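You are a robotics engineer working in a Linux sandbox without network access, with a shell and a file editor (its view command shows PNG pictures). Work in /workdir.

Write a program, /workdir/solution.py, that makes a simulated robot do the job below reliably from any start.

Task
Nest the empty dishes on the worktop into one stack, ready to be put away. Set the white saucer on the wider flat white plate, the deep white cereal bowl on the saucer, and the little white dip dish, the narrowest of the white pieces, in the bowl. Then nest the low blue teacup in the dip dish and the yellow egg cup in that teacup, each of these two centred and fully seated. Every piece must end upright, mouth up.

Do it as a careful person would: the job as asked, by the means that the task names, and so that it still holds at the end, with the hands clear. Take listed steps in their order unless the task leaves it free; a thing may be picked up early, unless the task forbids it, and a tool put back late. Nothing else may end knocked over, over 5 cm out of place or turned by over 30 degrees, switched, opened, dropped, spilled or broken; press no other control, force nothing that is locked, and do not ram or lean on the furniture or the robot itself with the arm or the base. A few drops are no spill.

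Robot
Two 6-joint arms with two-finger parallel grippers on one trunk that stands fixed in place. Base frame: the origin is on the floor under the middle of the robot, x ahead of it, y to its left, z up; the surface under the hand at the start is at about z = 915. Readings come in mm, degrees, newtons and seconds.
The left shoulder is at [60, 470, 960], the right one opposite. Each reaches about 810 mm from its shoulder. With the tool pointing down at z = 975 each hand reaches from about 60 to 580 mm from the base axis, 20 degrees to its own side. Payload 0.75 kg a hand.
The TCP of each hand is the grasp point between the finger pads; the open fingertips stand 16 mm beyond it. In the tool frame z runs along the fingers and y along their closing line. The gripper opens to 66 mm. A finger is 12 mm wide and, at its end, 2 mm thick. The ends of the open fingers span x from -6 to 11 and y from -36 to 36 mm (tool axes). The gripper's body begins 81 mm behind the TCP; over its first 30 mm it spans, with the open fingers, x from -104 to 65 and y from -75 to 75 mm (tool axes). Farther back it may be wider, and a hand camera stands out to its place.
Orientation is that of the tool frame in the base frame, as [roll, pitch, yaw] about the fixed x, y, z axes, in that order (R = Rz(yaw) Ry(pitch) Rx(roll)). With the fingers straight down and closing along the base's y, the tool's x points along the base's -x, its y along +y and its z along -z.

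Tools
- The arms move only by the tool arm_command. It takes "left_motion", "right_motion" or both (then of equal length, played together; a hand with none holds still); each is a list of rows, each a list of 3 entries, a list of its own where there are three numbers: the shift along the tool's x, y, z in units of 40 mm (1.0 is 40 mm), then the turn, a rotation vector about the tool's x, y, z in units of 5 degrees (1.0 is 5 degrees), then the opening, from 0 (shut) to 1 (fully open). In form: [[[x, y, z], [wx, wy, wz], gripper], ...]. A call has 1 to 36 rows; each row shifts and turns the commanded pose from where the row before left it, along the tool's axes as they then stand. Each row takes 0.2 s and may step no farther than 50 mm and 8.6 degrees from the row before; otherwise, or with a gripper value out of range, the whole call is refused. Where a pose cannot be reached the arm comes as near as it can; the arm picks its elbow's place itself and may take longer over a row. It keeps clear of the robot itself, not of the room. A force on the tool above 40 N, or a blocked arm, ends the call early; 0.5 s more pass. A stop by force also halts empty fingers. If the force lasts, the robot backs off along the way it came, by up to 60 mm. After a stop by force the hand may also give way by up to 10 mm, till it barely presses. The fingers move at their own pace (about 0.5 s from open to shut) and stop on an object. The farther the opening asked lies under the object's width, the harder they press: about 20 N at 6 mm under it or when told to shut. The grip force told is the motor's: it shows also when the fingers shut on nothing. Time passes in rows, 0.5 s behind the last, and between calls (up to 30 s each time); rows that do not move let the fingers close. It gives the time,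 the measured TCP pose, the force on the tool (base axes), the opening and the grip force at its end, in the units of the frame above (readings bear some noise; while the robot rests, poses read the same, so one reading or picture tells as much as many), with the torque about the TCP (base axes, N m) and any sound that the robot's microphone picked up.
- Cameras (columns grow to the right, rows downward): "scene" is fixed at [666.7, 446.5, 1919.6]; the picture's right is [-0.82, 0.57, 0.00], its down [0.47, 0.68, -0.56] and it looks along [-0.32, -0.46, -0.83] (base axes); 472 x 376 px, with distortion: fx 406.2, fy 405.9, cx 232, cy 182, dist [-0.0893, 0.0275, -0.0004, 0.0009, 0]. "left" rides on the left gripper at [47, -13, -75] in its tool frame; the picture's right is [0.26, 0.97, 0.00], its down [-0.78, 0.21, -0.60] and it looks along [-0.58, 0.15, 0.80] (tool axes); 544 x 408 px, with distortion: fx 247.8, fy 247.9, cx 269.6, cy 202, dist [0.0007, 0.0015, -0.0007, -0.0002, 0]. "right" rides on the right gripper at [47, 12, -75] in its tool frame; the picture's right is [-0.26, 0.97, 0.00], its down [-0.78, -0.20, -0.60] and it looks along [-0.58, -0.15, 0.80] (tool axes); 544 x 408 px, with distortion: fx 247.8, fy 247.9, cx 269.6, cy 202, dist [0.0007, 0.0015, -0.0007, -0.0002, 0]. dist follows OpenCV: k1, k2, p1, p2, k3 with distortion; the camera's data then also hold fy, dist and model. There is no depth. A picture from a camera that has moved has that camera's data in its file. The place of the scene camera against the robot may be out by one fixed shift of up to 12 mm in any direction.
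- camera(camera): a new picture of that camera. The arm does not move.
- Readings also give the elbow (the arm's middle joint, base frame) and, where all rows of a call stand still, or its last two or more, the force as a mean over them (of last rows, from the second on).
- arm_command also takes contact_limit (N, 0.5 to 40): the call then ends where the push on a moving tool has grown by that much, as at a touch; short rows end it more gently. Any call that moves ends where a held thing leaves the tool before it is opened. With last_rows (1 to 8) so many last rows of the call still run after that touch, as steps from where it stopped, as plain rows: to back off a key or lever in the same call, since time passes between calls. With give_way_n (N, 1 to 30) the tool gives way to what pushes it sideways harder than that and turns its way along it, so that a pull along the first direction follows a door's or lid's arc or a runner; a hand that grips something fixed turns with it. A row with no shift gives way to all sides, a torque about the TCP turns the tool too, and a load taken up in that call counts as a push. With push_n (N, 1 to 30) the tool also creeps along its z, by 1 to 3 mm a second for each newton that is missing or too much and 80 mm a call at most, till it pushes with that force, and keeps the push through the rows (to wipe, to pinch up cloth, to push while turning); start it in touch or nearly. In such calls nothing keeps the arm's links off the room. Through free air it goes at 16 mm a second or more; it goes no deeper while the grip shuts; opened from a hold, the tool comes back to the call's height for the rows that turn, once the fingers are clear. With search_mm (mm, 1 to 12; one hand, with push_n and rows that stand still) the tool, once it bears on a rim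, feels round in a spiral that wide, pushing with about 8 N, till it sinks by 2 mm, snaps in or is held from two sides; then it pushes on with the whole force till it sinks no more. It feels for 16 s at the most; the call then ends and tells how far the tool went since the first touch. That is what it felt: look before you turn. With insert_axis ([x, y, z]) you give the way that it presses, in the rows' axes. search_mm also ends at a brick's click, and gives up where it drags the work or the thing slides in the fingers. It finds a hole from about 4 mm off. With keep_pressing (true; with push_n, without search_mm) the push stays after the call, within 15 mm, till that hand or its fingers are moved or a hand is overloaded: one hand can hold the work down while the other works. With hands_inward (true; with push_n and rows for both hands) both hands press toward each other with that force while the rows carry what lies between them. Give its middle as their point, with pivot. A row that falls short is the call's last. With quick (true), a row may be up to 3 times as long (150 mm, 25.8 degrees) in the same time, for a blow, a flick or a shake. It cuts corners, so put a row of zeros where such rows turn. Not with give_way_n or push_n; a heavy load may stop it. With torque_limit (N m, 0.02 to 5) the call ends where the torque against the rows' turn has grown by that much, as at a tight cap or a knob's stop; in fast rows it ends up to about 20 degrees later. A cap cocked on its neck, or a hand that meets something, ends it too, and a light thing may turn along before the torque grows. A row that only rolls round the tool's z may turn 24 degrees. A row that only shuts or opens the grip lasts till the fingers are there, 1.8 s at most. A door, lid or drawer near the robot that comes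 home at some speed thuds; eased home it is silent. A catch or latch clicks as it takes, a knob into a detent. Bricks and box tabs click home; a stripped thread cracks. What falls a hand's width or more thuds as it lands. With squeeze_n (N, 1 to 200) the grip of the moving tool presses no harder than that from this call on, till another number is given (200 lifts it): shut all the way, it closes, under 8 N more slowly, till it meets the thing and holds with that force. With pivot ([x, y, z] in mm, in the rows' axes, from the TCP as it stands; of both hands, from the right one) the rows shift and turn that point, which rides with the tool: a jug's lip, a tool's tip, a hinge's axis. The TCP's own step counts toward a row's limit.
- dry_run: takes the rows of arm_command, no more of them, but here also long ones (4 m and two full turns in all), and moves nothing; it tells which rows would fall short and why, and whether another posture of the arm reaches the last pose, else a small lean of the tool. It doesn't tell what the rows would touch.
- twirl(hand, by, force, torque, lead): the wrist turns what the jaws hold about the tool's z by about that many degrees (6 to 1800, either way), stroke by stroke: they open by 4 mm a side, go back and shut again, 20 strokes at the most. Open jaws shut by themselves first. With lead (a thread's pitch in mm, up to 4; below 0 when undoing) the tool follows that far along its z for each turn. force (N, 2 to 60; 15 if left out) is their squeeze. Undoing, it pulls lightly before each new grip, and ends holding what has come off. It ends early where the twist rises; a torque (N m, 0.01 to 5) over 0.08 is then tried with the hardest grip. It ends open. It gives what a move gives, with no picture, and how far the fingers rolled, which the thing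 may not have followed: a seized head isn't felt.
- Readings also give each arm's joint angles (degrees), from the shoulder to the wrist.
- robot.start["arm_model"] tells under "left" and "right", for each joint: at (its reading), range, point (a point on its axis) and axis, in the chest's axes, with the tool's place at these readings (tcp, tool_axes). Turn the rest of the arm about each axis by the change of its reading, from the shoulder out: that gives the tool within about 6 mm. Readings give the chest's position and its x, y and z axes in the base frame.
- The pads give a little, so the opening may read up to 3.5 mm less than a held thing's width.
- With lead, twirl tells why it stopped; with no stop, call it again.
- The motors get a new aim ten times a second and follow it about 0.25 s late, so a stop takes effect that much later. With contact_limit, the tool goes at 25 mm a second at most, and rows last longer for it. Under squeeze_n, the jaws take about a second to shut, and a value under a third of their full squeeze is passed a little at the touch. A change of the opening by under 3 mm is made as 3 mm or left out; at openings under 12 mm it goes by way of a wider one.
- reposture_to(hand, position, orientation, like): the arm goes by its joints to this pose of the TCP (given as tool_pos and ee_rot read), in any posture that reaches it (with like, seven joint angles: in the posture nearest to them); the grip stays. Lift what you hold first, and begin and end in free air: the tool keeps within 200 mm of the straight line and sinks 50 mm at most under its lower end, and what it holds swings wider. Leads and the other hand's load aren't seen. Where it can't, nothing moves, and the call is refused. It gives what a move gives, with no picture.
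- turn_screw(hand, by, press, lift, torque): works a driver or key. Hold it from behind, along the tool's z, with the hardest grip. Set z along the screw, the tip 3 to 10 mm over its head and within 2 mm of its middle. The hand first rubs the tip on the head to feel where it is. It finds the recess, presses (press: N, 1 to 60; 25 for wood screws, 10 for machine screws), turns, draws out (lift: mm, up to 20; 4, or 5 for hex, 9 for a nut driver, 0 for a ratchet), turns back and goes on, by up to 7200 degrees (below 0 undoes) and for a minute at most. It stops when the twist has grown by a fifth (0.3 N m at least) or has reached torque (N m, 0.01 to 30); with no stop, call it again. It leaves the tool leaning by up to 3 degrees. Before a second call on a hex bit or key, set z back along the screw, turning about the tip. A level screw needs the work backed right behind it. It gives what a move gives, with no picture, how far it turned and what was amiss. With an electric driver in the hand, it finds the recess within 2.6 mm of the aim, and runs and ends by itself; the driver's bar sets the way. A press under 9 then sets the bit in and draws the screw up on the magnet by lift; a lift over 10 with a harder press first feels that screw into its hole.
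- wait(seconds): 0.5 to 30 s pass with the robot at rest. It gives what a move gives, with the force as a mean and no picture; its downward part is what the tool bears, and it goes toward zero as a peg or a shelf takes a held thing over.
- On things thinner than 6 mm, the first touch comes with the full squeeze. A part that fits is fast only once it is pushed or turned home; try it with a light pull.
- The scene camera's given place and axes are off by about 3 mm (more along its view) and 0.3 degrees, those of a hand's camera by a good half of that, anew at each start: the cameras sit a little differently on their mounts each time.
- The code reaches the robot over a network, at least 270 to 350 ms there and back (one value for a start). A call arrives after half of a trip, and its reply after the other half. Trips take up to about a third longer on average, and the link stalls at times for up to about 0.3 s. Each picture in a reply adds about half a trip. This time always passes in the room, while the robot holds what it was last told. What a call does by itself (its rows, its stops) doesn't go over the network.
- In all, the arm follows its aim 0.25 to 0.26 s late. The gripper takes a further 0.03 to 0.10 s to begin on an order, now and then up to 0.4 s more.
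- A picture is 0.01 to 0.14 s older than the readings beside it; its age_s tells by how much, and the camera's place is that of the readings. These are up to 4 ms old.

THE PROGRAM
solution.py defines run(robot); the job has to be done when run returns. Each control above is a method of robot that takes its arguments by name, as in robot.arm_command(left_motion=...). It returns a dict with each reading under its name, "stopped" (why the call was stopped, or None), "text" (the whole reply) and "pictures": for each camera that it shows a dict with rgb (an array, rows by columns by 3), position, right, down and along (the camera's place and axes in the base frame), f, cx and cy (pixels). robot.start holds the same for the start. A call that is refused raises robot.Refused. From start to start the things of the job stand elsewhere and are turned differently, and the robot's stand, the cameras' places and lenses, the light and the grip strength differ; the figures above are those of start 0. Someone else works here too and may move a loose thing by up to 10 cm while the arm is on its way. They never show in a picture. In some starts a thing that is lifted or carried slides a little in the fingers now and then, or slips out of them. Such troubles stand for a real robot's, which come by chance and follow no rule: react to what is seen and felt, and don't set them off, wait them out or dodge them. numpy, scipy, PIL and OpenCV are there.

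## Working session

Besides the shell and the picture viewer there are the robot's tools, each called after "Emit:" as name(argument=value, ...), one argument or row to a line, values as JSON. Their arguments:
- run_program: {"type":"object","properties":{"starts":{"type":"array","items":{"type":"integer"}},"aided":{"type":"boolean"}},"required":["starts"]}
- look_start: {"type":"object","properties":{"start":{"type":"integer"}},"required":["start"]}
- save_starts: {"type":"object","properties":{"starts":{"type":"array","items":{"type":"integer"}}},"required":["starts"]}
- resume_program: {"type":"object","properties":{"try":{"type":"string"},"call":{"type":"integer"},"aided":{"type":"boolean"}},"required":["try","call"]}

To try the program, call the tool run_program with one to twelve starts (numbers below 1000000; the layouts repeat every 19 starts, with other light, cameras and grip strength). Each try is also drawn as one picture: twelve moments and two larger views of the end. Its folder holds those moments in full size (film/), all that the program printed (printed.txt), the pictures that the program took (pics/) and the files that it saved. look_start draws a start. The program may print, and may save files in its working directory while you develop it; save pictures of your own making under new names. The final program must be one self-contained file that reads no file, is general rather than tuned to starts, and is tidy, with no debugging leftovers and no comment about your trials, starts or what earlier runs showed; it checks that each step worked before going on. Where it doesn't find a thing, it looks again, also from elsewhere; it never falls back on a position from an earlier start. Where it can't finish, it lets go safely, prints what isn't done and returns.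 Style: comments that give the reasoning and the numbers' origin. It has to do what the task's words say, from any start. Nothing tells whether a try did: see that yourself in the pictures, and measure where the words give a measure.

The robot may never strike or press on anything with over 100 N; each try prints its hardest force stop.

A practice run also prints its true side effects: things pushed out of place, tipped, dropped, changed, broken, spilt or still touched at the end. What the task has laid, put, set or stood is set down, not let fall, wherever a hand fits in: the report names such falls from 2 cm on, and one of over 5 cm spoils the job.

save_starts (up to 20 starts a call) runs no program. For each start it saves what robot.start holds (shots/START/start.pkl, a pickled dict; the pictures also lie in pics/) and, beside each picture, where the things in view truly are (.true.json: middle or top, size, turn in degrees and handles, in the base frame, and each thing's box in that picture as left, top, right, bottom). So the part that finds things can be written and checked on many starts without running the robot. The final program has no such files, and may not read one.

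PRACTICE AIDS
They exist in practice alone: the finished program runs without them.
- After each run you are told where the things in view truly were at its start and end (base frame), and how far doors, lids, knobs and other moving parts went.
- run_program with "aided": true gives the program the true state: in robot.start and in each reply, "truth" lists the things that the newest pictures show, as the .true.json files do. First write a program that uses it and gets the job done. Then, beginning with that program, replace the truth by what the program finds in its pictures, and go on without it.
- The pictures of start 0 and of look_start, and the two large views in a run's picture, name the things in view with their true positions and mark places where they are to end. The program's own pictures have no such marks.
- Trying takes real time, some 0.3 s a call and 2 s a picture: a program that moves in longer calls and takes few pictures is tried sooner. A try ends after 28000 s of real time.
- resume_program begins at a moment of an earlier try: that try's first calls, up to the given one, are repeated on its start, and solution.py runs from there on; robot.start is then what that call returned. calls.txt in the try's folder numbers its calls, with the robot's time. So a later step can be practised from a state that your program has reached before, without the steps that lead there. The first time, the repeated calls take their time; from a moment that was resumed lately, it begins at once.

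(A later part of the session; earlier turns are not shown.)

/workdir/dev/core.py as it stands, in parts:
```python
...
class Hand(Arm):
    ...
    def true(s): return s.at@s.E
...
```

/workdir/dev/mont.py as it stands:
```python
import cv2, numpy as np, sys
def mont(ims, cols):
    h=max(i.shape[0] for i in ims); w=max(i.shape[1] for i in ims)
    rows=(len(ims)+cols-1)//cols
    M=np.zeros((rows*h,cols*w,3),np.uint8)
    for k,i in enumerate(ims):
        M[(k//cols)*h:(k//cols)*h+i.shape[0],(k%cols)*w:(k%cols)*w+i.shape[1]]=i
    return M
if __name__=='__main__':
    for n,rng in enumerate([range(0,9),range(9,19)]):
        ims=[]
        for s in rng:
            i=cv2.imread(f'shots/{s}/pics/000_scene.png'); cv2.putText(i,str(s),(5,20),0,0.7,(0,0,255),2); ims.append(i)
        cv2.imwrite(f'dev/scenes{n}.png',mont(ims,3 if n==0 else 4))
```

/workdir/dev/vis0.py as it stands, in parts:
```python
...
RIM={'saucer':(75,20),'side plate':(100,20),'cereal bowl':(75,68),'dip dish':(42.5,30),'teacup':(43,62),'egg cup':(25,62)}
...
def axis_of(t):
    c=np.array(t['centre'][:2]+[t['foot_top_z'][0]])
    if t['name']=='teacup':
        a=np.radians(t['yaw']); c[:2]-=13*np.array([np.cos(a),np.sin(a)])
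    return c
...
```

```bash
cd /workdir; cat src/b_vision.py
```

```text
# ---------------------------------------------------------------- seeing

BINS = 16  # edge directions told apart in the coarse search


class View:
    """One picture, made ready for finding dishes in it."""

    def __init__(self, picture):
        self.picture = picture
        axes = np.array([picture["right"], picture["down"], picture["along"]]).T
        self.pose = frame(axes, picture["position"])
        rgb = picture["rgb"].astype(np.float32)
        grey = rgb.mean(2)
        self.rows, self.columns = grey.shape
        # The pale worktop fills much of each picture: it sets exposure and white balance.
        level = np.percentile(grey, 80)
        white = np.median(rgb[(grey > 0.8 * min(level, 240)) & (grey < 250)], axis=0)
        rgb *= white.mean() / white
        blue = (rgb[..., 2] - rgb[..., :2].mean(2)) / level
        # Each channel is scaled so that a slope of 1 per pixel is an edge just over the grain.
        self.channels = [(c / grain).astype(np.float32) for c, grain in
                         ((grey / level, 0.008), (np.maximum(blue, 0), 0.02), (np.maximum(-blue, 0), 0.03))]
        # The robot is dark and colourless; nothing is known of what lies behind it.
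        dark = (cv2.GaussianBlur(grey, (0, 0), 1.2) < 0.45 * level) & (abs(cv2.GaussianBlur(blue, (0, 0), 1.5)) < 0.05)
        dark = cv2.morphologyEx(dark.astype(np.uint8), cv2.MORPH_OPEN, np.ones((5, 5), np.uint8))
        self.blind = cv2.dilate(dark, np.ones((7, 7), np.uint8)).astype(bool)
        self.blind[:3] = self.blind[-3:] = self.blind[:, :3] = self.blind[:, -3:] = True
        self.maps = {}

    @property
    def eye(self):
        return self.pose[:3, 3]

    def project(self, points):
        local = (points - self.eye) @ self.pose[:3, :3]
        depth = np.maximum(local[..., 2], 1.0)
        x, y = local[..., 0] / depth, local[..., 1] / depth
        k1, k2, p1, p2, k3 = self.picture["dist"]
        r2 = np.minimum(x * x + y * y, 2.5)  # the polynomial holds only as far as the corners
        k = 1 + r2 * (k1 + r2 * (k2 + r2 * k3))
        u = self.picture["f"] * (x * k + 2 * p1 * x * y + p2 * (r2 + 2 * x * x)) + self.picture["cx"]
        v = self.picture["fy"] * (y * k + p1 * (r2 + 2 * y * y) + 2 * p2 * x * y) + self.picture["cy"]
        return np.clip(np.stack([u, v], -1), -3000, 3000)

    def index(self, pixels):
        whole = np.rint(pixels).astype(int)
        return np.clip(whole[..., 1], 0, self.rows - 1), np.clip(whole[..., 0], 0, self.columns - 1)

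    def shows(self, point, border=0):
        u, v = self.project(point)
        return -border < u < self.columns + border and -border < v < self.rows + border

    def edge_maps(self, channel):
        """For each direction, how far each pixel is more of a falling edge than its surroundings."""
        if channel not in self.maps:
            image = self.channels[channel]
            # Taking off the broad blur leaves sharp edges and drops soft shadows.
            gy, gx = np.gradient(cv2.GaussianBlur(image, (0, 0), 1) - cv2.GaussianBlur(image, (0, 0), 4))
            maps = []
            for c, s, _ in circle(1, 0, BINS).astype(np.float32):
                edge = np.tanh(np.maximum(-(gx * c + gy * s) - abs(gy * c - gx * s), 0))
                edge = cv2.GaussianBlur(edge, (0, 0), 1.2)
                maps.append((edge - cv2.blur(edge, (21, 21))) * ~self.blind)
            self.maps[channel] = np.array(maps)
        return self.maps[channel]

    def outline(self, dish):
        """The points of the dish that make its silhouette."""
        points = apply(dish.pose, np.vstack([circle(r, z) for r, z in dish.shape.wall]))
        rays = points - self.eye
        ahead = unit(rays.mean(0))
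        across = unit(np.cross(ahead, self.pose[:3, 1]))
        flat = np.c_[rays @ across, rays @ np.cross(ahead, across)] / np.maximum(rays @ ahead, 1)[:, None]
        return points[cv2.convexHull(flat.astype(np.float32), returnPoints=False).ravel()]

    def behind(self, points, dish):
        """Which points fall on the dish's silhouette, or within 3 pixels of it."""
        hull = self.project(self.outline(dish)).astype(np.float32)
        return np.array([cv2.pointPolygonTest(hull, p, True) > -3 for p in self.project(points).tolist()], bool)

    def under_rim(self, points, dish):
        """Which points in the dish are hidden by its near wall."""
        local, eye = apply(inverse(dish.pose), points), apply(inverse(dish.pose), self.eye)
        rise = dish.shape.height - local[:, 2]
        at_rim = local + (eye - local) * (rise / np.maximum(eye[2] - local[:, 2], 1e-3))[:, None]
        return (rise > 0) & (length(at_rim[:, :2]) > dish.shape.radius - 6)

    def trace(self, loop, spacing):
        """Points spaced evenly in the picture along a closed curve, and its outward normals there."""
        loop = np.vstack([loop, loop[:1]])
        pixels = self.project(loop)
        inside = np.clip(pixels, -60, [self.columns + 60, self.rows + 60])
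        arc = np.r_[0, np.cumsum(length(np.diff(inside, axis=0)) + 1e-6)]
        marks = np.linspace(0, arc[-1], max(int(arc[-1] / spacing), 16), endpoint=False)
        before, points, after = (np.stack([np.interp((marks + d) % arc[-1], arc, c) for c in loop.T], 1)
                                 for d in (-1.5, 0, 1.5))
        along = unit(self.project(after) - self.project(before))
        sense = np.sign(np.sum(pixels[:-1, 0] * pixels[1:, 1] - pixels[:-1, 1] * pixels[1:, 0]))
        return points, sense * np.c_[along[:, 1], -along[:, 0]]

    def edges(self, dish, company, spacing=3):
        """The edges that the dish should show: points, normals, weights and channels.

        The two weights are for a channel that falls along the normal and for one that
        rises.  A lip catches more light than what lies on either side of it, as a rule.
        """
        shape, to_dish = dish.shape, inverse(dish.pose)
        eye = apply(to_dish, self.eye)
        from_above = eye[2] > shape.height + 8
        parts = []

        def near(points):
            return unit(apply(to_dish, points)[:, :2]) @ eye[:2] > 0.6 * shape.radius

        def add(points, normals, keep, weights, channel):
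            count = len(points[keep])
            parts.append((points[keep], normals[keep], np.tile(weights, (count, 1)), np.full(count, channel)))

        points, normals = self.trace(self.outline(dish), spacing)
        if shape.colour == WHITE:
            add(points, normals, slice(None), (1, 0.6), WHITE)
        else:  # the cups are pale inside, and their far lip is too thin to show colour
            lip = (apply(to_dish, points)[:, 2] > shape.height - 1.5) & from_above
            add(points, normals, ~lip, (1, 0), shape.colour)
            add(points, normals, lip, (0.3, 0.6), WHITE)
        if shape.lip and from_above:
            inner = apply(dish.pose, circle(shape.radius - shape.lip, shape.height - 0.5))
            points, normals = self.trace(inner, spacing)
            add(points, -normals, near(points), (1, 0), shape.colour)
            if shape.colour == WHITE:
                add(points, -normals, ~near(points), (0.6, 0), WHITE)
        if shape.ring:
            points, normals = self.trace(apply(dish.pose, circle(*shape.ring)), spacing)
            if shape.colour == WHITE:
                add(points, normals, ~self.under_rim(points, dish), (0.5, 0.3), WHITE)
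            else:
                add(points, normals, near(points) & ~self.behind(points, dish), (1, 0), shape.colour)
        points, normals, weights, channels = (np.concatenate(p) for p in zip(*parts))
        keep = np.ones(len(points), bool)
        for other in company:
            if other.shape is not shape and length((other.foot - dish.foot)[:2]) < other.shape.radius + shape.radius:
                keep &= ~(self.behind if other.foot[2] > dish.foot[2] else self.under_rim)(points, other)
        return points[keep], normals[keep], weights[keep], channels[keep]

    def scan(self, dishes, shifts, company):
        """Mean edge evidence for the dishes, moved together by each of these small shifts."""
        evidence, total = np.zeros(len(shifts)), 1e-9
        size = max(np.ptp(self.project(self.outline(d)), axis=0).max() for d in dishes)
        for dish in dishes:
            points, normals, weights, channels = self.edges(dish, company, np.clip(size / 14, 3, 15))
            way = np.rint(np.arctan2(normals[:, 1], normals[:, 0]) / (2 * np.pi) * BINS).astype(int)
            rows, columns = self.index(self.project(points + shifts[:, None]))
            for channel in set(channels):
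                m, maps = channels == channel, self.edge_maps(channel)
                falling, rising = (maps[(way[m] + k) % BINS, rows[:, m], columns[:, m]] for k in (0, BINS // 2))
                evidence += np.maximum(falling * weights[m, 0], rising * weights[m, 1]).sum(1)
            total += weights.max(1).sum()
        return evidence / total

    def search(self, dishes, half_x, half_y, heights=(0,), company=(), count=4):
        """The likeliest shifts of a group of dishes, best first."""
        middle = dishes[0].top
        distance = length(middle - self.eye)
        pixel = distance / self.picture["f"]
        # An outline keeps its form over a patch of about a tenth of its distance.
        step = 1.7 * pixel
        patch = grid(*[min(0.06 * distance, half_x)] * 2, step, heights)
        pitch = np.ptp(patch[:, 0]) + step
        shifts, evidence = [np.zeros((1, 3))], [np.zeros(1)]
        for cell in grid(half_x + 0.4 * pitch, half_y + 0.4 * pitch, pitch):
            if self.shows(middle + cell, border=dishes[0].shape.radius / pixel):
                there = [d.stepped(cell) for d in dishes]
                shifts.append(cell + patch)
                evidence.append(self.scan(there, patch, [*there, *company]))
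        shifts, evidence, best = np.vstack(shifts), np.concatenate(evidence), []
        for _ in range(count):
            best.append(shifts[evidence.argmax()])
            evidence[length(shifts - best[-1]) < 7 * pixel] = -1
        return best

    def measure(self, dish, company, reach):
        """Find the true edge within `reach` pixels of each expected one.

        Returns the points, normals, offsets and strengths, and the dish with its match.
        """
        points, normals, weights, channels = self.edges(dish, company)
        pixels, expected = self.project(points), weights.max(1).sum()
        free = ~self.blind[self.index(pixels)]
        points, normals, weights, channels, pixels = (a[free] for a in (points, normals, weights, channels, pixels))
        if not len(points):
            return points, normals, np.zeros(0), np.zeros(0), replace(dish, match=0, seen=0)
        steps = np.arange(-reach - 6, reach + 6.01, 0.5)
        lines = pixels[:, None] + steps[:, None] * normals[:, None]
        along = np.c_[-normals[:, 1], normals[:, 0]][:, None]
        profiles = np.zeros(lines.shape[:2])
        for channel, k in product(set(channels), range(-2, 3)):  # a mean along the edge quiets the grain
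            m = channels == channel
            profiles[m] += cv2.remap(self.channels[channel], (lines + k * along)[m].astype(np.float32), None,
                                     cv2.INTER_LINEAR, borderMode=cv2.BORDER_REPLICATE) / 5
        sharp, broad = (gaussian_filter1d(profiles, s, axis=1, order=1) for s in (1.6, 8))
        fall = (2 * (broad - sharp) * ~self.blind[self.index(lines)])[:, 11:-11]
        left, size, right = abs(fall[:, :-2]), abs(fall[:, 1:-1]), abs(fall[:, 2:])
        steps = steps[12:-12]
        strength = ((size >= left) & (size > right)) * np.tanh(0.6 * size ** 2)
        strength *= np.where(fall[:, 1:-1] > 0, weights[:, :1], weights[:, 1:])
        best = np.arange(len(points)), (strength * np.exp(-(steps / reach) ** 2)).argmax(1)
        # The top of a parabola through the peak gives the fraction of a step.
        fraction = (right - left)[best] / np.maximum((2 * size - left - right)[best], 1e-9)
        offsets, strength = steps[best[1]] + 0.25 * np.clip(fraction, -1, 1), strength[best]
        visible = weights.max(1).sum()
        match = (strength * np.exp(-(offsets / 1.2) ** 2)).sum() / max(visible, 10)
        return points, normals, offsets, strength, replace(dish, match=match, seen=visible / expected)

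    def fit(self, dishes, slack, drift, start=(0, 0, 0), company=(), pivot=None, widest=5):
        """Fit camera and dishes to the edges by robust least squares; returns the camera's pose and the dishes.

        The unknowns, each held to its doubt, are the camera's shift and its turn about
        the pivot (`slack`), a shift of all dishes together (`drift`), and each dish's own.
        """
        given, pivot = self.pose, self.eye if pivot is None else pivot
        doubts = np.r_[slack, drift, np.concatenate([d.doubt for d in dishes])] + 1e-3
        x = np.zeros(len(doubts))
        x[6:9] = start
        mean = x.copy() * 0

        def state():
            self.pose = shifted(turned_about(pivot, x[3:6]), x[:3]) @ given
            return [d.stepped(x[6:9] + own[:3], own[3:]) for d, own in zip(dishes, x[9:].reshape(-1, 5))]

        for reach in np.r_[np.arange(widest, 2, -1), 2.5, 2, 2, 2]:
            now, rows, rated = state(), [], []
            for i, dish in enumerate(now):
                points, normals, offsets, strength, dish = self.measure(dish, [*now, *company], reach)
                pixels = self.project(points)
                by_shift = np.stack([((self.project(points + 0.1 * e) - pixels) * normals).sum(1) / 0.1
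                                     for e in np.eye(3)], 1)
                J = np.zeros((len(points), len(x)))
                J[:, :3], J[:, 3:6] = -by_shift, -np.radians(np.cross(points - pivot - x[:3], by_shift))
                J[:, 6:9] = J[:, 9 + 5 * i:12 + 5 * i] = by_shift
                J[:, 12 + 5 * i:14 + 5 * i] = np.radians(np.cross(points - dish.top, by_shift))[:, :2]
                rows.append((J, offsets, strength))
                rated.append(dish)
            J, offsets, strength = (np.concatenate(r) for r in zip(*rows))
            step = np.zeros(len(x))
            for _ in range(4):
                # Neighbouring points err together, so each counts as less sure than it is.
                w = strength / (1 + ((offsets - J @ step) / (0.3 * reach)) ** 2) / (0.8 * reach) ** 2
                step = np.linalg.solve(J.T @ (J * w[:, None]) + np.diag(doubts ** -2.0),
                                       J.T @ (w * offsets) - (x - mean) / doubts ** 2)
            x += step
        final, found = state(), self.pose
        self.pose = given
        return found, [replace(d, match=r.match, seen=r.seen) for d, r in zip(final, rated)]

    def handle_bearing(self, cup):
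        """Where the cup's handle points: the bearing whose loop is blue, or else hidden behind the cup."""
        loop = np.array([[50, 0, 54], [58, 0, 54], [64, 0, 48], [65.5, 0, 40], [61, 0, 30], [52, 0, 23], [44, 0, 19]])
        bearings, scores = np.arange(0, 360, 5), []
        for bearing in bearings:
            points = apply(cup.pose, loop @ turn(UP * bearing).T)
            at = self.index(self.project(points))
            blue = np.clip(self.channels[BLUE][at] / 4, 0, 1)
            scores.append(np.where(self.behind(points, cup) | self.blind[at], 0.4, blue).mean())
        return bearings[gaussian_filter1d(scores, 1.5, mode="wrap").argmax()]
```

```bash
cd /workdir; cat src/c_arm.py; cat solution.py | head -80; nproc; free -g
```

```text
# ---------------------------------------------------------------- the arms

UPPER_ARM, FOREARM, HAND = 305.9, 300.0, 200.0  # between the axes in arm_model
CRANK = 11.31      # the upper arm leans this far forward when the shoulder reads zero
FULL_OPENING = 66.0
FLANGE = np.array([[0, 0, 1], [0, 1, 0], [-1, 0, 0.0]])  # tool axes when all wrist joints read zero
# Joint ranges that are used: inside the true ones, so that there is room to correct, and
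# away from the stretched elbow (11 degrees) and the straight wrist, where the arm loses a freedom.
LOWEST = np.array([-140, -90, 27, -140, 16, -165])
HIGHEST = np.array([140, 62, 168, 140, 121, 165])
# Spheres (x, y, z, radius) in the tool frame, from the given spans: rail, camera, its bracket, wrist.
BODY = np.array([(0, y, -96, 17) for y in (-60, -30, 0, 30, 60)]
                + [(50, 0, -85, 20), (-45, 0, -120, 25), (-82, 0, -130, 28), (0, 0, -135, 35), (0, 0, -195, 42)], float)
# A finger is a thin triangle that widens from its tip; y counts from its inner face.
FINGER = np.array([(0, 1, 13, 3), (0, 2, 0, 6), (7, 4, -15, 7), (-7, 4, -15, 7), (12, 7, -35, 9), (-12, 7, -35, 9),
                   (15, 9, -58, 12), (-15, 9, -58, 12)], float)


def straight(a, b, step, twist):
    """Poses from a (left out) to b, no more than `step` mm and `twist` degrees apart."""
    vector, way = turn_vector(b[:3, :3] @ a[:3, :3].T), b[:3, 3] - a[:3, 3]
    count = int(np.ceil(max(length(way) / step, length(vector) / twist, 1)))
    return [frame(turn(vector * s) @ a[:3, :3], a[:3, 3] + way * s) for s in np.arange(1, count + 1) / count]


def strain(q):
    """How awkward a posture is: zero when it is easy, infinite outside the used ranges."""
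    if q is None or (q < LOWEST).any() or (q > HIGHEST).any():
        return np.inf
    margins = np.minimum(q - LOWEST, HIGHEST - q) / [20, 15, 25, 40, 20, 30]
    return (np.maximum(1 - margins, 0) ** 2).sum()


class Arm:
    def __init__(self, robot, side):
        self.robot, self.side, self.reply = robot, side, robot.start
        self.shoulder = np.add(robot.start["chest position"], robot.start["arm_model"][side]["point"][1])
        self.aim = self.reading      # the commanded pose, which the rows start from
        self.error = np.eye(4)       # the true tool pose against the reading, as last seen
        self.opening = FULL_OPENING
        self.mount = inverse(self.reading) @ View(robot.start["pictures"][side]).pose
        self.load = None             # the held dish, in the tool frame

    @property
    def reading(self):
        R = Rotation.from_euler("xyz", self.reply[self.side + "_ee_rot"], degrees=True).as_matrix()
        return frame(R, self.reply[self.side + "_tool_pos"])

    @property
    def pose(self):
        return self.reading @ self.error

    @property
    def posture(self):
        """The joint angles, all counted right-handed; the left arm reads three of them mirrored."""
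        sign = -1 if self.side == "left" else 1
        return np.delete(self.reply[self.side + "_joint angles"], 2) * [sign, 1, 1, sign, 1, sign]

    @property
    def rest(self):
        """Folded up, with the hand in front of its shoulder and high over the worktop's edge."""
        return self.joints(frame(np.diag([-1.0, 1, -1]), self.shoulder + [190, 0, 215]))

    def chain(self, q):
        """The elbow's place and the tool's pose in a posture."""
        R = turn(UP * q[0])
        elbow = self.shoulder + R @ turn(Y_AXIS * (q[1] + CRANK)) @ UP * UPPER_ARM
        R = R @ turn(Y_AXIS * (q[1] + q[2] - 90))
        wrist = elbow + R @ X_AXIS * FOREARM
        R = R @ turn(X_AXIS * q[3]) @ turn(Y_AXIS * q[4]) @ turn(X_AXIS * q[5]) @ FLANGE
        return elbow, frame(R, wrist + R[:, 2] * HAND)

    def joints(self, pose):
        """The elbow-up posture that puts the tool at this pose, or None."""
        way = pose[:3, 3] - pose[:3, 2] * HAND - self.shoulder
        span = length(way)
        if not 60 < span < UPPER_ARM + FOREARM:
            return None
        at_shoulder, at_elbow = np.degrees(np.arccos([
            (UPPER_ARM ** 2 + span ** 2 - FOREARM ** 2) / (2 * UPPER_ARM * span),
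            (UPPER_ARM ** 2 + FOREARM ** 2 - span ** 2) / (2 * UPPER_ARM * FOREARM)]))
        yaw = heading(way)
        shoulder = 90 - np.degrees(np.arcsin(way[2] / span)) - at_shoulder - CRANK
        elbow = 180 - at_elbow + CRANK
        W = (turn(UP * yaw) @ turn(Y_AXIS * (shoulder + elbow - 90))).T @ pose[:3, :3] @ FLANGE.T
        wrist = np.arctan2(W[1, 0], -W[2, 0]), np.arccos(np.clip(W[0, 0], -1, 1)), np.arctan2(W[0, 1], W[0, 2])
        return np.r_[yaw, shoulder, elbow, np.degrees(wrist)]

    def spheres(self, q, opening=FULL_OPENING):
        """The arm as spheres (x, y, z, radius): fingers first, then gripper and links."""
        elbow, pose = self.chain(q)
        finger = FINGER + [0, opening / 2, 0, 0]
        hand = np.vstack([finger, finger * [1, -1, 1, 1], BODY])
        hand[:, :3] = apply(pose, hand[:, :3])
        links = np.vstack([np.linspace(hand[-1, :3], elbow, 6)[1:], np.linspace(elbow, self.shoulder, 5)[1:-1]])
        return np.vstack([hand, np.c_[links, np.full(len(links), 38)]])

    def follow(self, poses):
        """Command these poses, one a row."""
        for first in range(0, len(poses), 36):
            rows = []
            for pose in poses[first:first + 36]:
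                change = inverse(self.aim) @ pose
                rows.append([(change[:3, 3] / 40).tolist(), (turn_vector(change[:3, :3]) / 5).tolist(),
                             self.opening / FULL_OPENING])
                self.aim = pose
            self.reply = self.robot.arm_command(**{self.side + "_motion": rows})
            if self.reply["stopped"]:
                self.aim = self.reading  # a stop resets the commanded pose
                raise Setback(self.reply["stopped"])

    def open_to(self, opening, rows=1):
        for self.opening in np.linspace(self.opening, opening, rows + 1)[1:].tolist():
            self.follow([self.aim])

    def bend_to(self, q):
        """Move evenly in the joints to a posture."""
        now = self.joints(self.aim)
        now = self.posture if now is None else now
        poses = [self.aim]
        for between in np.linspace(now, q, int(abs(q - now).max() / 3) + 2)[1:]:
            poses += straight(poses[-1], self.chain(between)[1], 40, 8)
        self.follow(poses[1:])

    def reach(self, pose, within=1.0, tries=5, step=8):
        """Go straight to a true pose; returns what is left of the way.

        The soft joints leave the tool up to 2 cm off its command, so the rest is added again
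        and again.  The lead is bounded, so a hand that is held up presses only lightly.
        """
        goal = pose @ inverse(self.error)
        for _ in range(tries):
            rest = goal[:3, 3] - self.reading[:3, 3]
            twist = goal[:3, :3] @ self.reading[:3, :3].T
            if length(rest) < within and length(turn_vector(twist)) < 1:
                break
            lead = np.clip(self.aim[:3, 3] + rest - goal[:3, 3], [-12, -12, -12], [12, 12, 30])
            lean = turn_vector(twist @ self.aim[:3, :3] @ goal[:3, :3].T)
            aim = frame(turn(np.clip(lean, -4, 4)) @ goal[:3, :3], goal[:3, 3] + lead)
            if self.joints(aim) is None:
                break
            self.follow(straight(self.aim, aim, step, 3))
        return goal[:3, 3] - self.reading[:3, 3]

    def picture(self):
        """A new picture, placed where the camera is believed to be."""
        view = View(self.robot.camera(camera=self.side)["pictures"][self.side])
        view.pose = self.pose @ self.mount
        return view

    def correct(self, view, camera_pose):
        view.pose = camera_pose
        self.error = inverse(self.reading) @ camera_pose @ inverse(self.mount)


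import sys; sys.path.insert(0,'/workdir/dev')
from core import *
def run(robot):
    A={h:Hand(robot,h) for h in SH}
    for h in SH: A[h].jto(tool([250,SH[h][1],1170],0,0))
    def info(tag,a,sh): print('  ',tag,'tcp',a.true[:3,3],'w',a.r[a.h+'_grip_width'],'gf',a.r[a.h+'_grip_force'],'F',a.r[a.h+'_ft_force'],tstr(a.r,sh))
    for sh,h,lean,r,z,op in [(SAUCER,'left',57,62,28.5,36),(TEACUP,'left',6,41,54,30),(BOWL,'right',15,70.5,56,30),(DIP,'right',14,41.3,32,24)]:
        a=A[h]; d=Dish(sh,axis_of(truth(robot.start,sh))+[8,-6,0])
        a.jto(look_pose(h,a.X,d.top,230))
        d=a.look([d],sh.name[:3]+'1')[0]
        v=SH[h]-d.foot; az=np.degrees(np.arctan2(v[1],v[0]))
        flip=1
        G=pinch(d,az,lean,0,flip,r,z); print('q',ik(h,G))
        o=unit((G[:3,3]-d.foot)*[1,1,0])
        P=shifted(G,-G[:3,2]*45 if sh is not SAUCER else o*25+UP*25)
        a.jto(a.reading_for(shifted(P,UP*30))); print('settle',a.settle(P,2))
        d=a.look([replace(d,doubt=(.1,.1,.1,.1,.1))],sh.name[:3]+'2',span=15,slack=[5,5,4,2,2,2])[0]
        a.grip(op/66)
        if sh is SAUCER: print(a.settle(shifted(G,o*22+UP*3),1.5))
        else: print(a.settle(shifted(G,-G[:3,2]*20),1.5))
        print(a.settle(G)); info('at',a,sh); a.pic('at')
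        if sh is SAUCER:
            for w in (28,20,12): a.grip(w/66); info('closing',a,sh)
        a.grip(0); info('closed',a,sh); a.pic('closed')
        a.settle(shifted(G,UP*15),2,2); info('up15',a,sh)
        a.settle(shifted(G,UP*50),2,2); info('up50',a,sh); a.pic('up'); a.pic('scene','scene')
        a.r=robot.wait(seconds=10); info('wait',a,sh)
        a.settle(shifted(G,UP*15),2,2); info('down15',a,sh)
        a.settle(G,2,2); info('down',a,sh)
        for w in ((12,20,28,36) if sh is SAUCER else (18,)): a.grip(w/66); info('open',a,sh)
        a.settle(shifted(G,o*25+UP*5) if sh is SAUCER else P,3,1); info('out',a,sh)
        a.settle(shifted(P,UP*50),3,1); a.grip(1)
        a.jto(tool([250,SH[h][1],1170],0,0))
2
               total        used        free      shared  buff/cache   available
Mem:               3           0           3           0           0           3
Swap:              0           0           0
```

View /workdir/start0/pics/000_scene.png

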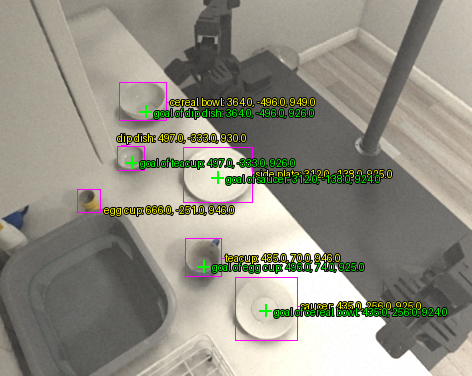

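```bash
cd /workdir; cat dev/tscene.py; cat dev/vis0.py | head -40; cat dev/sheet.py; python3 -c "
import json
d=json.load(open('shots/0/pics/000_scene.true.json'))
print(json.dumps(d)[:3000])"; ls runs/006_start0; cat runs/006_start0/printed.txt | tail -30
```

```text
import sys,pickle,json,time; sys.path.insert(0,'/workdir/dev')
from vision import *
from vis0 import axis_of
from mont import mont
NAME={'plate':'side plate','bowl':'cereal bowl'}
def candidates(view,sh,table=915):
    P=[];S=[]
    cell=grid(40,40,0,step=4)
    for c in grid(340,760,0,step=84)+[520,80,table]:
        uv=view.project(c)
        if not(-20<uv[0]<view.w+20 and -20<uv[1]<view.h+20): continue
        P.append(c+cell); S.append(scan(view,view.pose,Dish(sh,c),cell))
    P=np.vstack(P);S=np.concatenate(S); out=[]
    for p in best_apart(P,S,5,30):
        d=refine(view,view.pose,[Dish(sh,p,doubt=(15,15,6,.3,.3))],np.zeros(6),p,(3,2,2,2))[1][0]
        out.append(d)
    return sorted(out,key=lambda d:-d.match*d.seen**.5)
if __name__=='__main__':
  for s in range(19):
    S=pickle.load(open(f'shots/{s}/start.pkl','rb')); th={t['name']:t for t in json.load(open(f'shots/{s}/pics/000_scene.true.json'))['things']}
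    v=View(S['pictures']['scene']); t0=time.time(); line=f'{s:2d} '
    for sh in SHAPES:
        c=candidates(v,sh); t=axis_of(th[NAME.get(sh.name,sh.name)])
        good=[d for d in c if np.linalg.norm((d.foot-t)[:2])<28]; bad=[d for d in c if d not in good]
        f=lambda d:f'{d.match*d.seen**.5:.2f}'
        line+=f"| {sh.name[:3]} {f(good[0]) if good else '----'}/{f(bad[0]) if bad else '-'} "+(f"{np.linalg.norm((good[0].foot-t)[:2]):.0f}" if good else '')
    print(line,round(time.time()-t0,1))
import sys,pickle,cv2,numpy as np
sys.path.insert(0,'/workdir/dev')
from lib import *
from mont import mont
RIM={'saucer':(75,20),'side plate':(100,20),'cereal bowl':(75,68),'dip dish':(42.5,30),'teacup':(43,62),'egg cup':(25,62)}
def campose(p): return T(np.array([p['right'],p['down'],p['along']]).T,p['position'])
def proj(p,C,X):
    Y=(X-C[:3,3])@C[:3,:3]; z=np.maximum(Y[...,2],1e-3); x=Y[...,0]/z; y=Y[...,1]/z; r2=np.minimum(x*x+y*y,4)
    k1,k2,p1,p2,k3=p['dist']; s=1+k1*r2+k2*r2*r2+k3*r2**3
    u=x*s+2*p1*x*y+p2*(r2+2*x*x); v=y*s+p1*(r2+2*y*y)+2*p2*x*y
    return np.stack([p['f']*u+p['cx'],p['fy']*v+p['cy']],-1),Y[...,2]
def axis_of(t):
    c=np.array(t['centre'][:2]+[t['foot_top_z'][0]])
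    if t['name']=='teacup':
        a=np.radians(t['yaw']); c[:2]-=13*np.array([np.cos(a),np.sin(a)])
    return c
def circ(c,r,h,n=90):
    a=np.linspace(0,2*np.pi,n,endpoint=False); return c+np.c_[r*np.cos(a),r*np.sin(a),np.full(n,h)]
if __name__=='__main__':
    L=pickle.load(open(sys.argv[1]+'/log.pkl','rb')); th={}
    for d in L:
        for t in d['truth']: th[t['name']]=t
    ims=[]
    for d in L:
        if d['tag'] not in sys.argv[2:]: continue
        p=d['pic']; i=p['rgb'][:,:,::-1].copy(); C=campose(p)
        for n,(r,h) in RIM.items():
            uv,z=proj(p,C,circ(axis_of(th[n]),r,h))
            for u,zz in zip(uv,z):
                if zz>20 and abs(u).max()<2000: cv2.circle(i,tuple(np.round(u).astype(int)),1,(0,0,255),-1)
        cv2.putText(i,d['tag'],(5,20),0,0.7,(0,0,255),2); ims.append(i)
    cv2.imwrite('/workdir/dev/v.png',mont(ims,3))
import sys,glob,cv2,os
sys.path.insert(0,'/workdir/dev')
from mont import mont
# usage: sheet.py cols scale files...
ims=[]
for f in sys.argv[3:]:
    i=cv2.imread(f); i=cv2.resize(i,None,fx=float(sys.argv[2]),fy=float(sys.argv[2]),interpolation=cv2.INTER_AREA); cv2.putText(i,os.path.basename(f)[:-4],(5,15),0,0.5,(0,0,255),1); ims.append(i)
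cv2.imwrite('/workdir/dev/v.png',mont(ims,int(sys.argv[1])))
{"time_s": 0.0, "things": [{"name": "saucer", "centre": [435.0, 256.0, 925.0], "size": [150.0, 148.0, 20.0], "yaw": 111.0, "tilt": 0, "foot_top_z": [915.0, 935.0], "box": [235, 277, 297, 340]}, {"name": "side plate", "centre": [312.0, -138.0, 925.0], "size": [200.0, 197.0, 20.0], "yaw": 7.0, "tilt": 0, "foot_top_z": [915.0, 935.0], "box": [183, 147, 252, 202]}, {"name": "cereal bowl", "centre": [364.0, -496.0, 949.0], "size": [150.0, 148.0, 68.0], "yaw": -12.0, "tilt": 0, "foot_top_z": [915.0, 983.0], "box": [119, 82, 166, 120]}, {"name": "dip dish", "centre": [497.0, -333.0, 930.0], "size": [85.0, 83.0, 30.0], "yaw": 86.0, "tilt": 0, "foot_top_z": [915.0, 945.0], "box": [117, 146, 144, 170]}, {"name": "teacup", "centre": [485.0, 70.0, 946.0], "size": [112.0, 86.0, 62.0], "yaw": -159.0, "tilt": 0, "foot_top_z": [915.0, 977.0], "handles": [[436.0, 51.0, 955.0]], "box": [185, 238, 221, 276]}, {"name": "egg cup", "centre": [666.0, -251.0, 946.0], "size": [50.0, 50.0, 62.0], "yaw": -85.0, "tilt": 0, "foot_top_z": [915.0, 977.0], "box": [77, 189, 100, 212]}, {"name": "dish brush", "centre": [530.0, 530.0, 935.0], "size": [250.0, 50.0, 39.0], "yaw": 88.0, "tilt": 0, "foot_top_z": [915.0, 954.0], "handles": [[528.0, 465.0, 928.0]]}]}
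calls.txt
film
film.png
fit01_sau1.png
fit02_sau2.png
log.pkl
pics
printed.txt
solution.py
(4, array([-0.4, -2.1,  0.2]))
STOP stopped in row 3 (left hand): the force on the tool passed its limit at 40 N (the readings are from after the stop); the commanded pose is now the measured one
(1, array([ 15.6, -11.7,   2. ]))
   at tcp [369.3 295.5 941.5] w 35.6 gf 0.1 F [4.7, -3.6, -0.4] true [435.0, 256.0, 925.0] tilt 0 z [915.0, 935.0]
   closing tcp [369.1 295.5 941.5] w 27.4 gf 0.0 F [4.3, -4.4, 2.3] true [435.0, 256.0, 925.0] tilt 0 z [915.0, 935.0]
   closing tcp [369.  295.5 941.4] w 19.5 gf 0.1 F [4.4, -3.8, 1.3] true [435.0, 256.0, 925.0] tilt 0 z [915.0, 935.0]
   closing tcp [369.1 295.8 941.4] w 11.6 gf 0.1 F [8.6, 3.5, 2.3] true [435.0, 256.0, 925.0] tilt 0 z [915.0, 935.0]
   closed tcp [369.  295.6 941.6] w 3.0 gf 19.6 F [7.5, 3.1, 0.5] true [435.0, 256.0, 925.0] tilt 1 z [914.0, 937.0]
   up15 tcp [384.7 287.2 957.3] w 1.3 gf 19.6 F [-8.4, 5.6, -2.6] true [449.0, 249.0, 930.0] tilt 10 z [902.0, 959.0]
   up50 tcp [388.5 285.1 995.2] w 1.7 gf 19.9 F [4.5, -2.6, -9.3] true [451.0, 247.0, 963.0] tilt 15 z [926.0, 1000.0]
   wait tcp [388.8 284.  998.2] w 1.7 gf 20.3 F [5.4, -1.9, -6.7] true [452.0, 246.0, 966.0] tilt 15 z [930.0, 1003.0]
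   down15 tcp [381.1 282.9 970.2] w 1.7 gf 19.7 F [0.8, -1.5, 5.7] true [444.0, 244.0, 940.0] tilt 14 z [905.0, 974.0]
   down tcp [385.2 282.  946.2] w 2.3 gf 20.0 F [-0.8, -2.9, 9.5] true [451.0, 241.0, 927.0] tilt 3 z [911.0, 943.0]
   open tcp [385.1 283.  942.8] w 12.5 gf 0.0 F [3.5, 0.9, 5.2] true [450.0, 241.0, 925.0] tilt 0 z [915.0, 935.0]
   open tcp [384.7 283.3 941.9] w 20.5 gf 0.0 F [-0.1, -2.2, 1.4] true [450.0, 241.0, 925.0] tilt 0 z [915.0, 935.0]
   open tcp [384.9 284.  941.8] w 28.4 gf 0.0 F [3.6, 4.5, 6.0] true [450.0, 241.0, 925.0] tilt 0 z [915.0, 935.0]
   open tcp [384.9 284.  941.8] w 36.0 gf 0.1 F [2.9, 4.9, 5.5] true [450.0, 241.0, 925.0] tilt 0 z [915.0, 935.0]
   out tcp [384.9 284.  941.7] w 36.0 gf 0.0 F [3.3, 5.0, 5.8] true [450.0, 241.0, 925.0] tilt 0 z [915.0, 935.0]
Traceback (most recent call last):
  File "solution.py", line 10, in run
    d=a.look([d],sh.name[:3]+'1')[0]
      ~~~~~~^^^^^^^^^^^^^^^^^^^^^
  File "/workdir/dev/core.py", line 36, in look
    C2,ds,z=max(out,key=lambda o:o[1][0].match*o[1][0].seen)
            ~~~^^^^^^^^^^^^^^^^^^^^^^^^^^^^^^^^^^^^^^^^^^^^^
ValueError: max() iterable argument is empty
```

```bash
cd /workdir; cat > dev/layout.py <<'E'
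import json,numpy as np,sys,pickle
sys.path.insert(0,'/workdir/dev')
from vis0 import axis_of,RIM
N=['side plate','saucer','cereal bowl','dip dish','teacup','egg cup']
def layout(s):
    th={t['name']:t for t in json.load(open(f'/workdir/shots/{s}/pics/000_scene.true.json'))['things']}
    return th
if __name__=='__main__':
  for s in range(19):
    th=layout(s); S=pickle.load(open(f'shots/{s}/start.pkl','rb'))
    line=f'{s:2d} '
    P=[axis_of(th[n]) for n in N]
    for n,p in zip(N,P):
        d=[np.hypot(p[0]-60,p[1]-y) for y in (470,-470)]
        line+=f'| {p[0]:.0f},{p[1]:4.0f} L{d[0]:4.0f} R{d[1]:4.0f}'
    g=min(np.linalg.norm(P[i]-P[j])-RIM[N[i]][0]-RIM[N[j]][0] for i in range(6) for j in range(i))
    print(line,f'gap {g:.0f}')
E
python3 dev/layout.py
```

```text
 0 | 312,-138 L 658 R 417| 435, 256 L 432 R 817| 364,-496 L1013 R 305| 497,-333 L 914 R 458| 497,  75 L 589 R 698| 666,-251 L 942 R 644 gap 74
 1 | 321,  39 L 504 R 572| 345, 379 L 299 R 896| 409,-341 L 883 R 372| 490,-172 L 773 R 523| 497, 339 L 456 R 920| 664, -84 L 820 R 717 gap 39
 2 | 408, -22 L 603 R 567| 315, 353 L 281 R 862| 386,-251 L 791 R 393| 577,-387 L1001 R 524| 439, 167 L 485 R 742| 674,-140 L 866 R 697 gap 49
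 3 | 470,  11 L 615 R 632| 472, 218 L 483 R 802| 401,-270 L 815 R 395| 598,-242 L 892 R 584| 595, 374 L 544 R 999| 727,-163 L 920 R 734 gap 32
 4 | 449,  23 L 593 R 628| 402, 337 L 367 R 876| 402,-330 L 870 R 370| 669,-256 L 948 R 646| 584, 288 L 555 R 922| 695,-107 L 858 R 731 gap 70
 5 | 304, 105 L 439 R 625| 286, 313 L 275 R 815| 363,-138 L 679 R 449| 564, -50 L 724 R 656| 497, 214 L 506 R 811| 661,-106 L 832 R 703 gap 34
 6 | 407,  -8 L 591 R 578| 338, 231 L 367 R 754| 377,-322 L 853 R 350| 541,-315 L 921 R 505| 502, 276 L 483 R 867| 685, -81 L 833 R 736 gap 47
 7 | 416,-102 L 674 R 512| 489, 351 L 445 R 926| 391,-316 L 853 R 365| 560,-372 L 979 R 510| 555, 194 L 567 R 828| 687,-178 L 902 R 692 gap 40
 8 | 480, -80 L 692 R 573| 381, 340 L 346 R 871| 373,-407 L 931 R 319| 624,-369 L1011 R 573| 584, 123 L 628 R 791| 541,-224 L 844 R 540 gap 31
 9 | 480,-180 L 774 R 510| 326, 157 L 411 R 681| 400,-392 L 927 R 349| 604,-377 L1007 R 552| 570,   8 L 688 R 699| 771,-242 L1006 R 747 gap 52
10 | 358, -91 L 635 R 482| 297, 235 L 334 R 744| 339,-372 L 887 R 296| 524,-287 L 888 R 499| 474, 166 L 514 R 759| 652,-301 L 972 R 616 gap 61
11 | 420, -58 L 639 R 547| 321, 223 L 359 R 741| 324,-408 L 917 R 271| 576,-309 L 934 R 541| 506, 281 L 484 R 873| 614,-157 L 837 R 636 gap 76
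12 | 530,-130 L 762 R 580| 530, 224 L 530 R 838| 401,-328 L 868 R 369| 654,-334 L1000 R 609| 592,  49 L 678 R 743| 730,-209 L 954 R 719 gap 46
13 | 352,  55 L 507 R 601| 273, 283 L 283 R 783| 346,-208 L 736 R 388| 547,-148 L 787 R 584| 510, 260 L 496 R 858| 537,  47 L 638 R 703 gap 60
14 | 379, -50 L 610 R 527| 358, 306 L 340 R 831| 365,-399 L 921 R 313| 546,-321 L 928 R 508| 530, 176 L 554 R 799| 685,-157 L 885 R 699 gap 80
15 | 365,  49 L 520 R 602| 327, 396 L 277 R 906| 358,-320 L 844 R 334| 556,-112 L 765 R 612| 513, 285 L 489 R 880| 672, -54 L 806 R 740 gap 62
16 | 378,  28 L 545 R 591| 396, 325 L 366 R 863| 349,-231 L 758 R 375| 546,-284 L 897 R 520| 590, 185 L 601 R 842| 720,-155 L 909 R 731 gap 86
17 | 463, 114 L 538 R 710| 345, 342 L 312 R 861| 368,-183 L 722 R 421| 549, -81 L 737 R 625| 539, 285 L 513 R 893| 670, -63 L 810 R 733 gap 44
18 | 373, 362 L 331 R 889| 287, 715 L 334 R1207| 306,  68 L 471 R 592| 531,  85 L 608 R 728| 510, 640 L 482 R1198| 634, 278 L 605 R 943 gap 108
```

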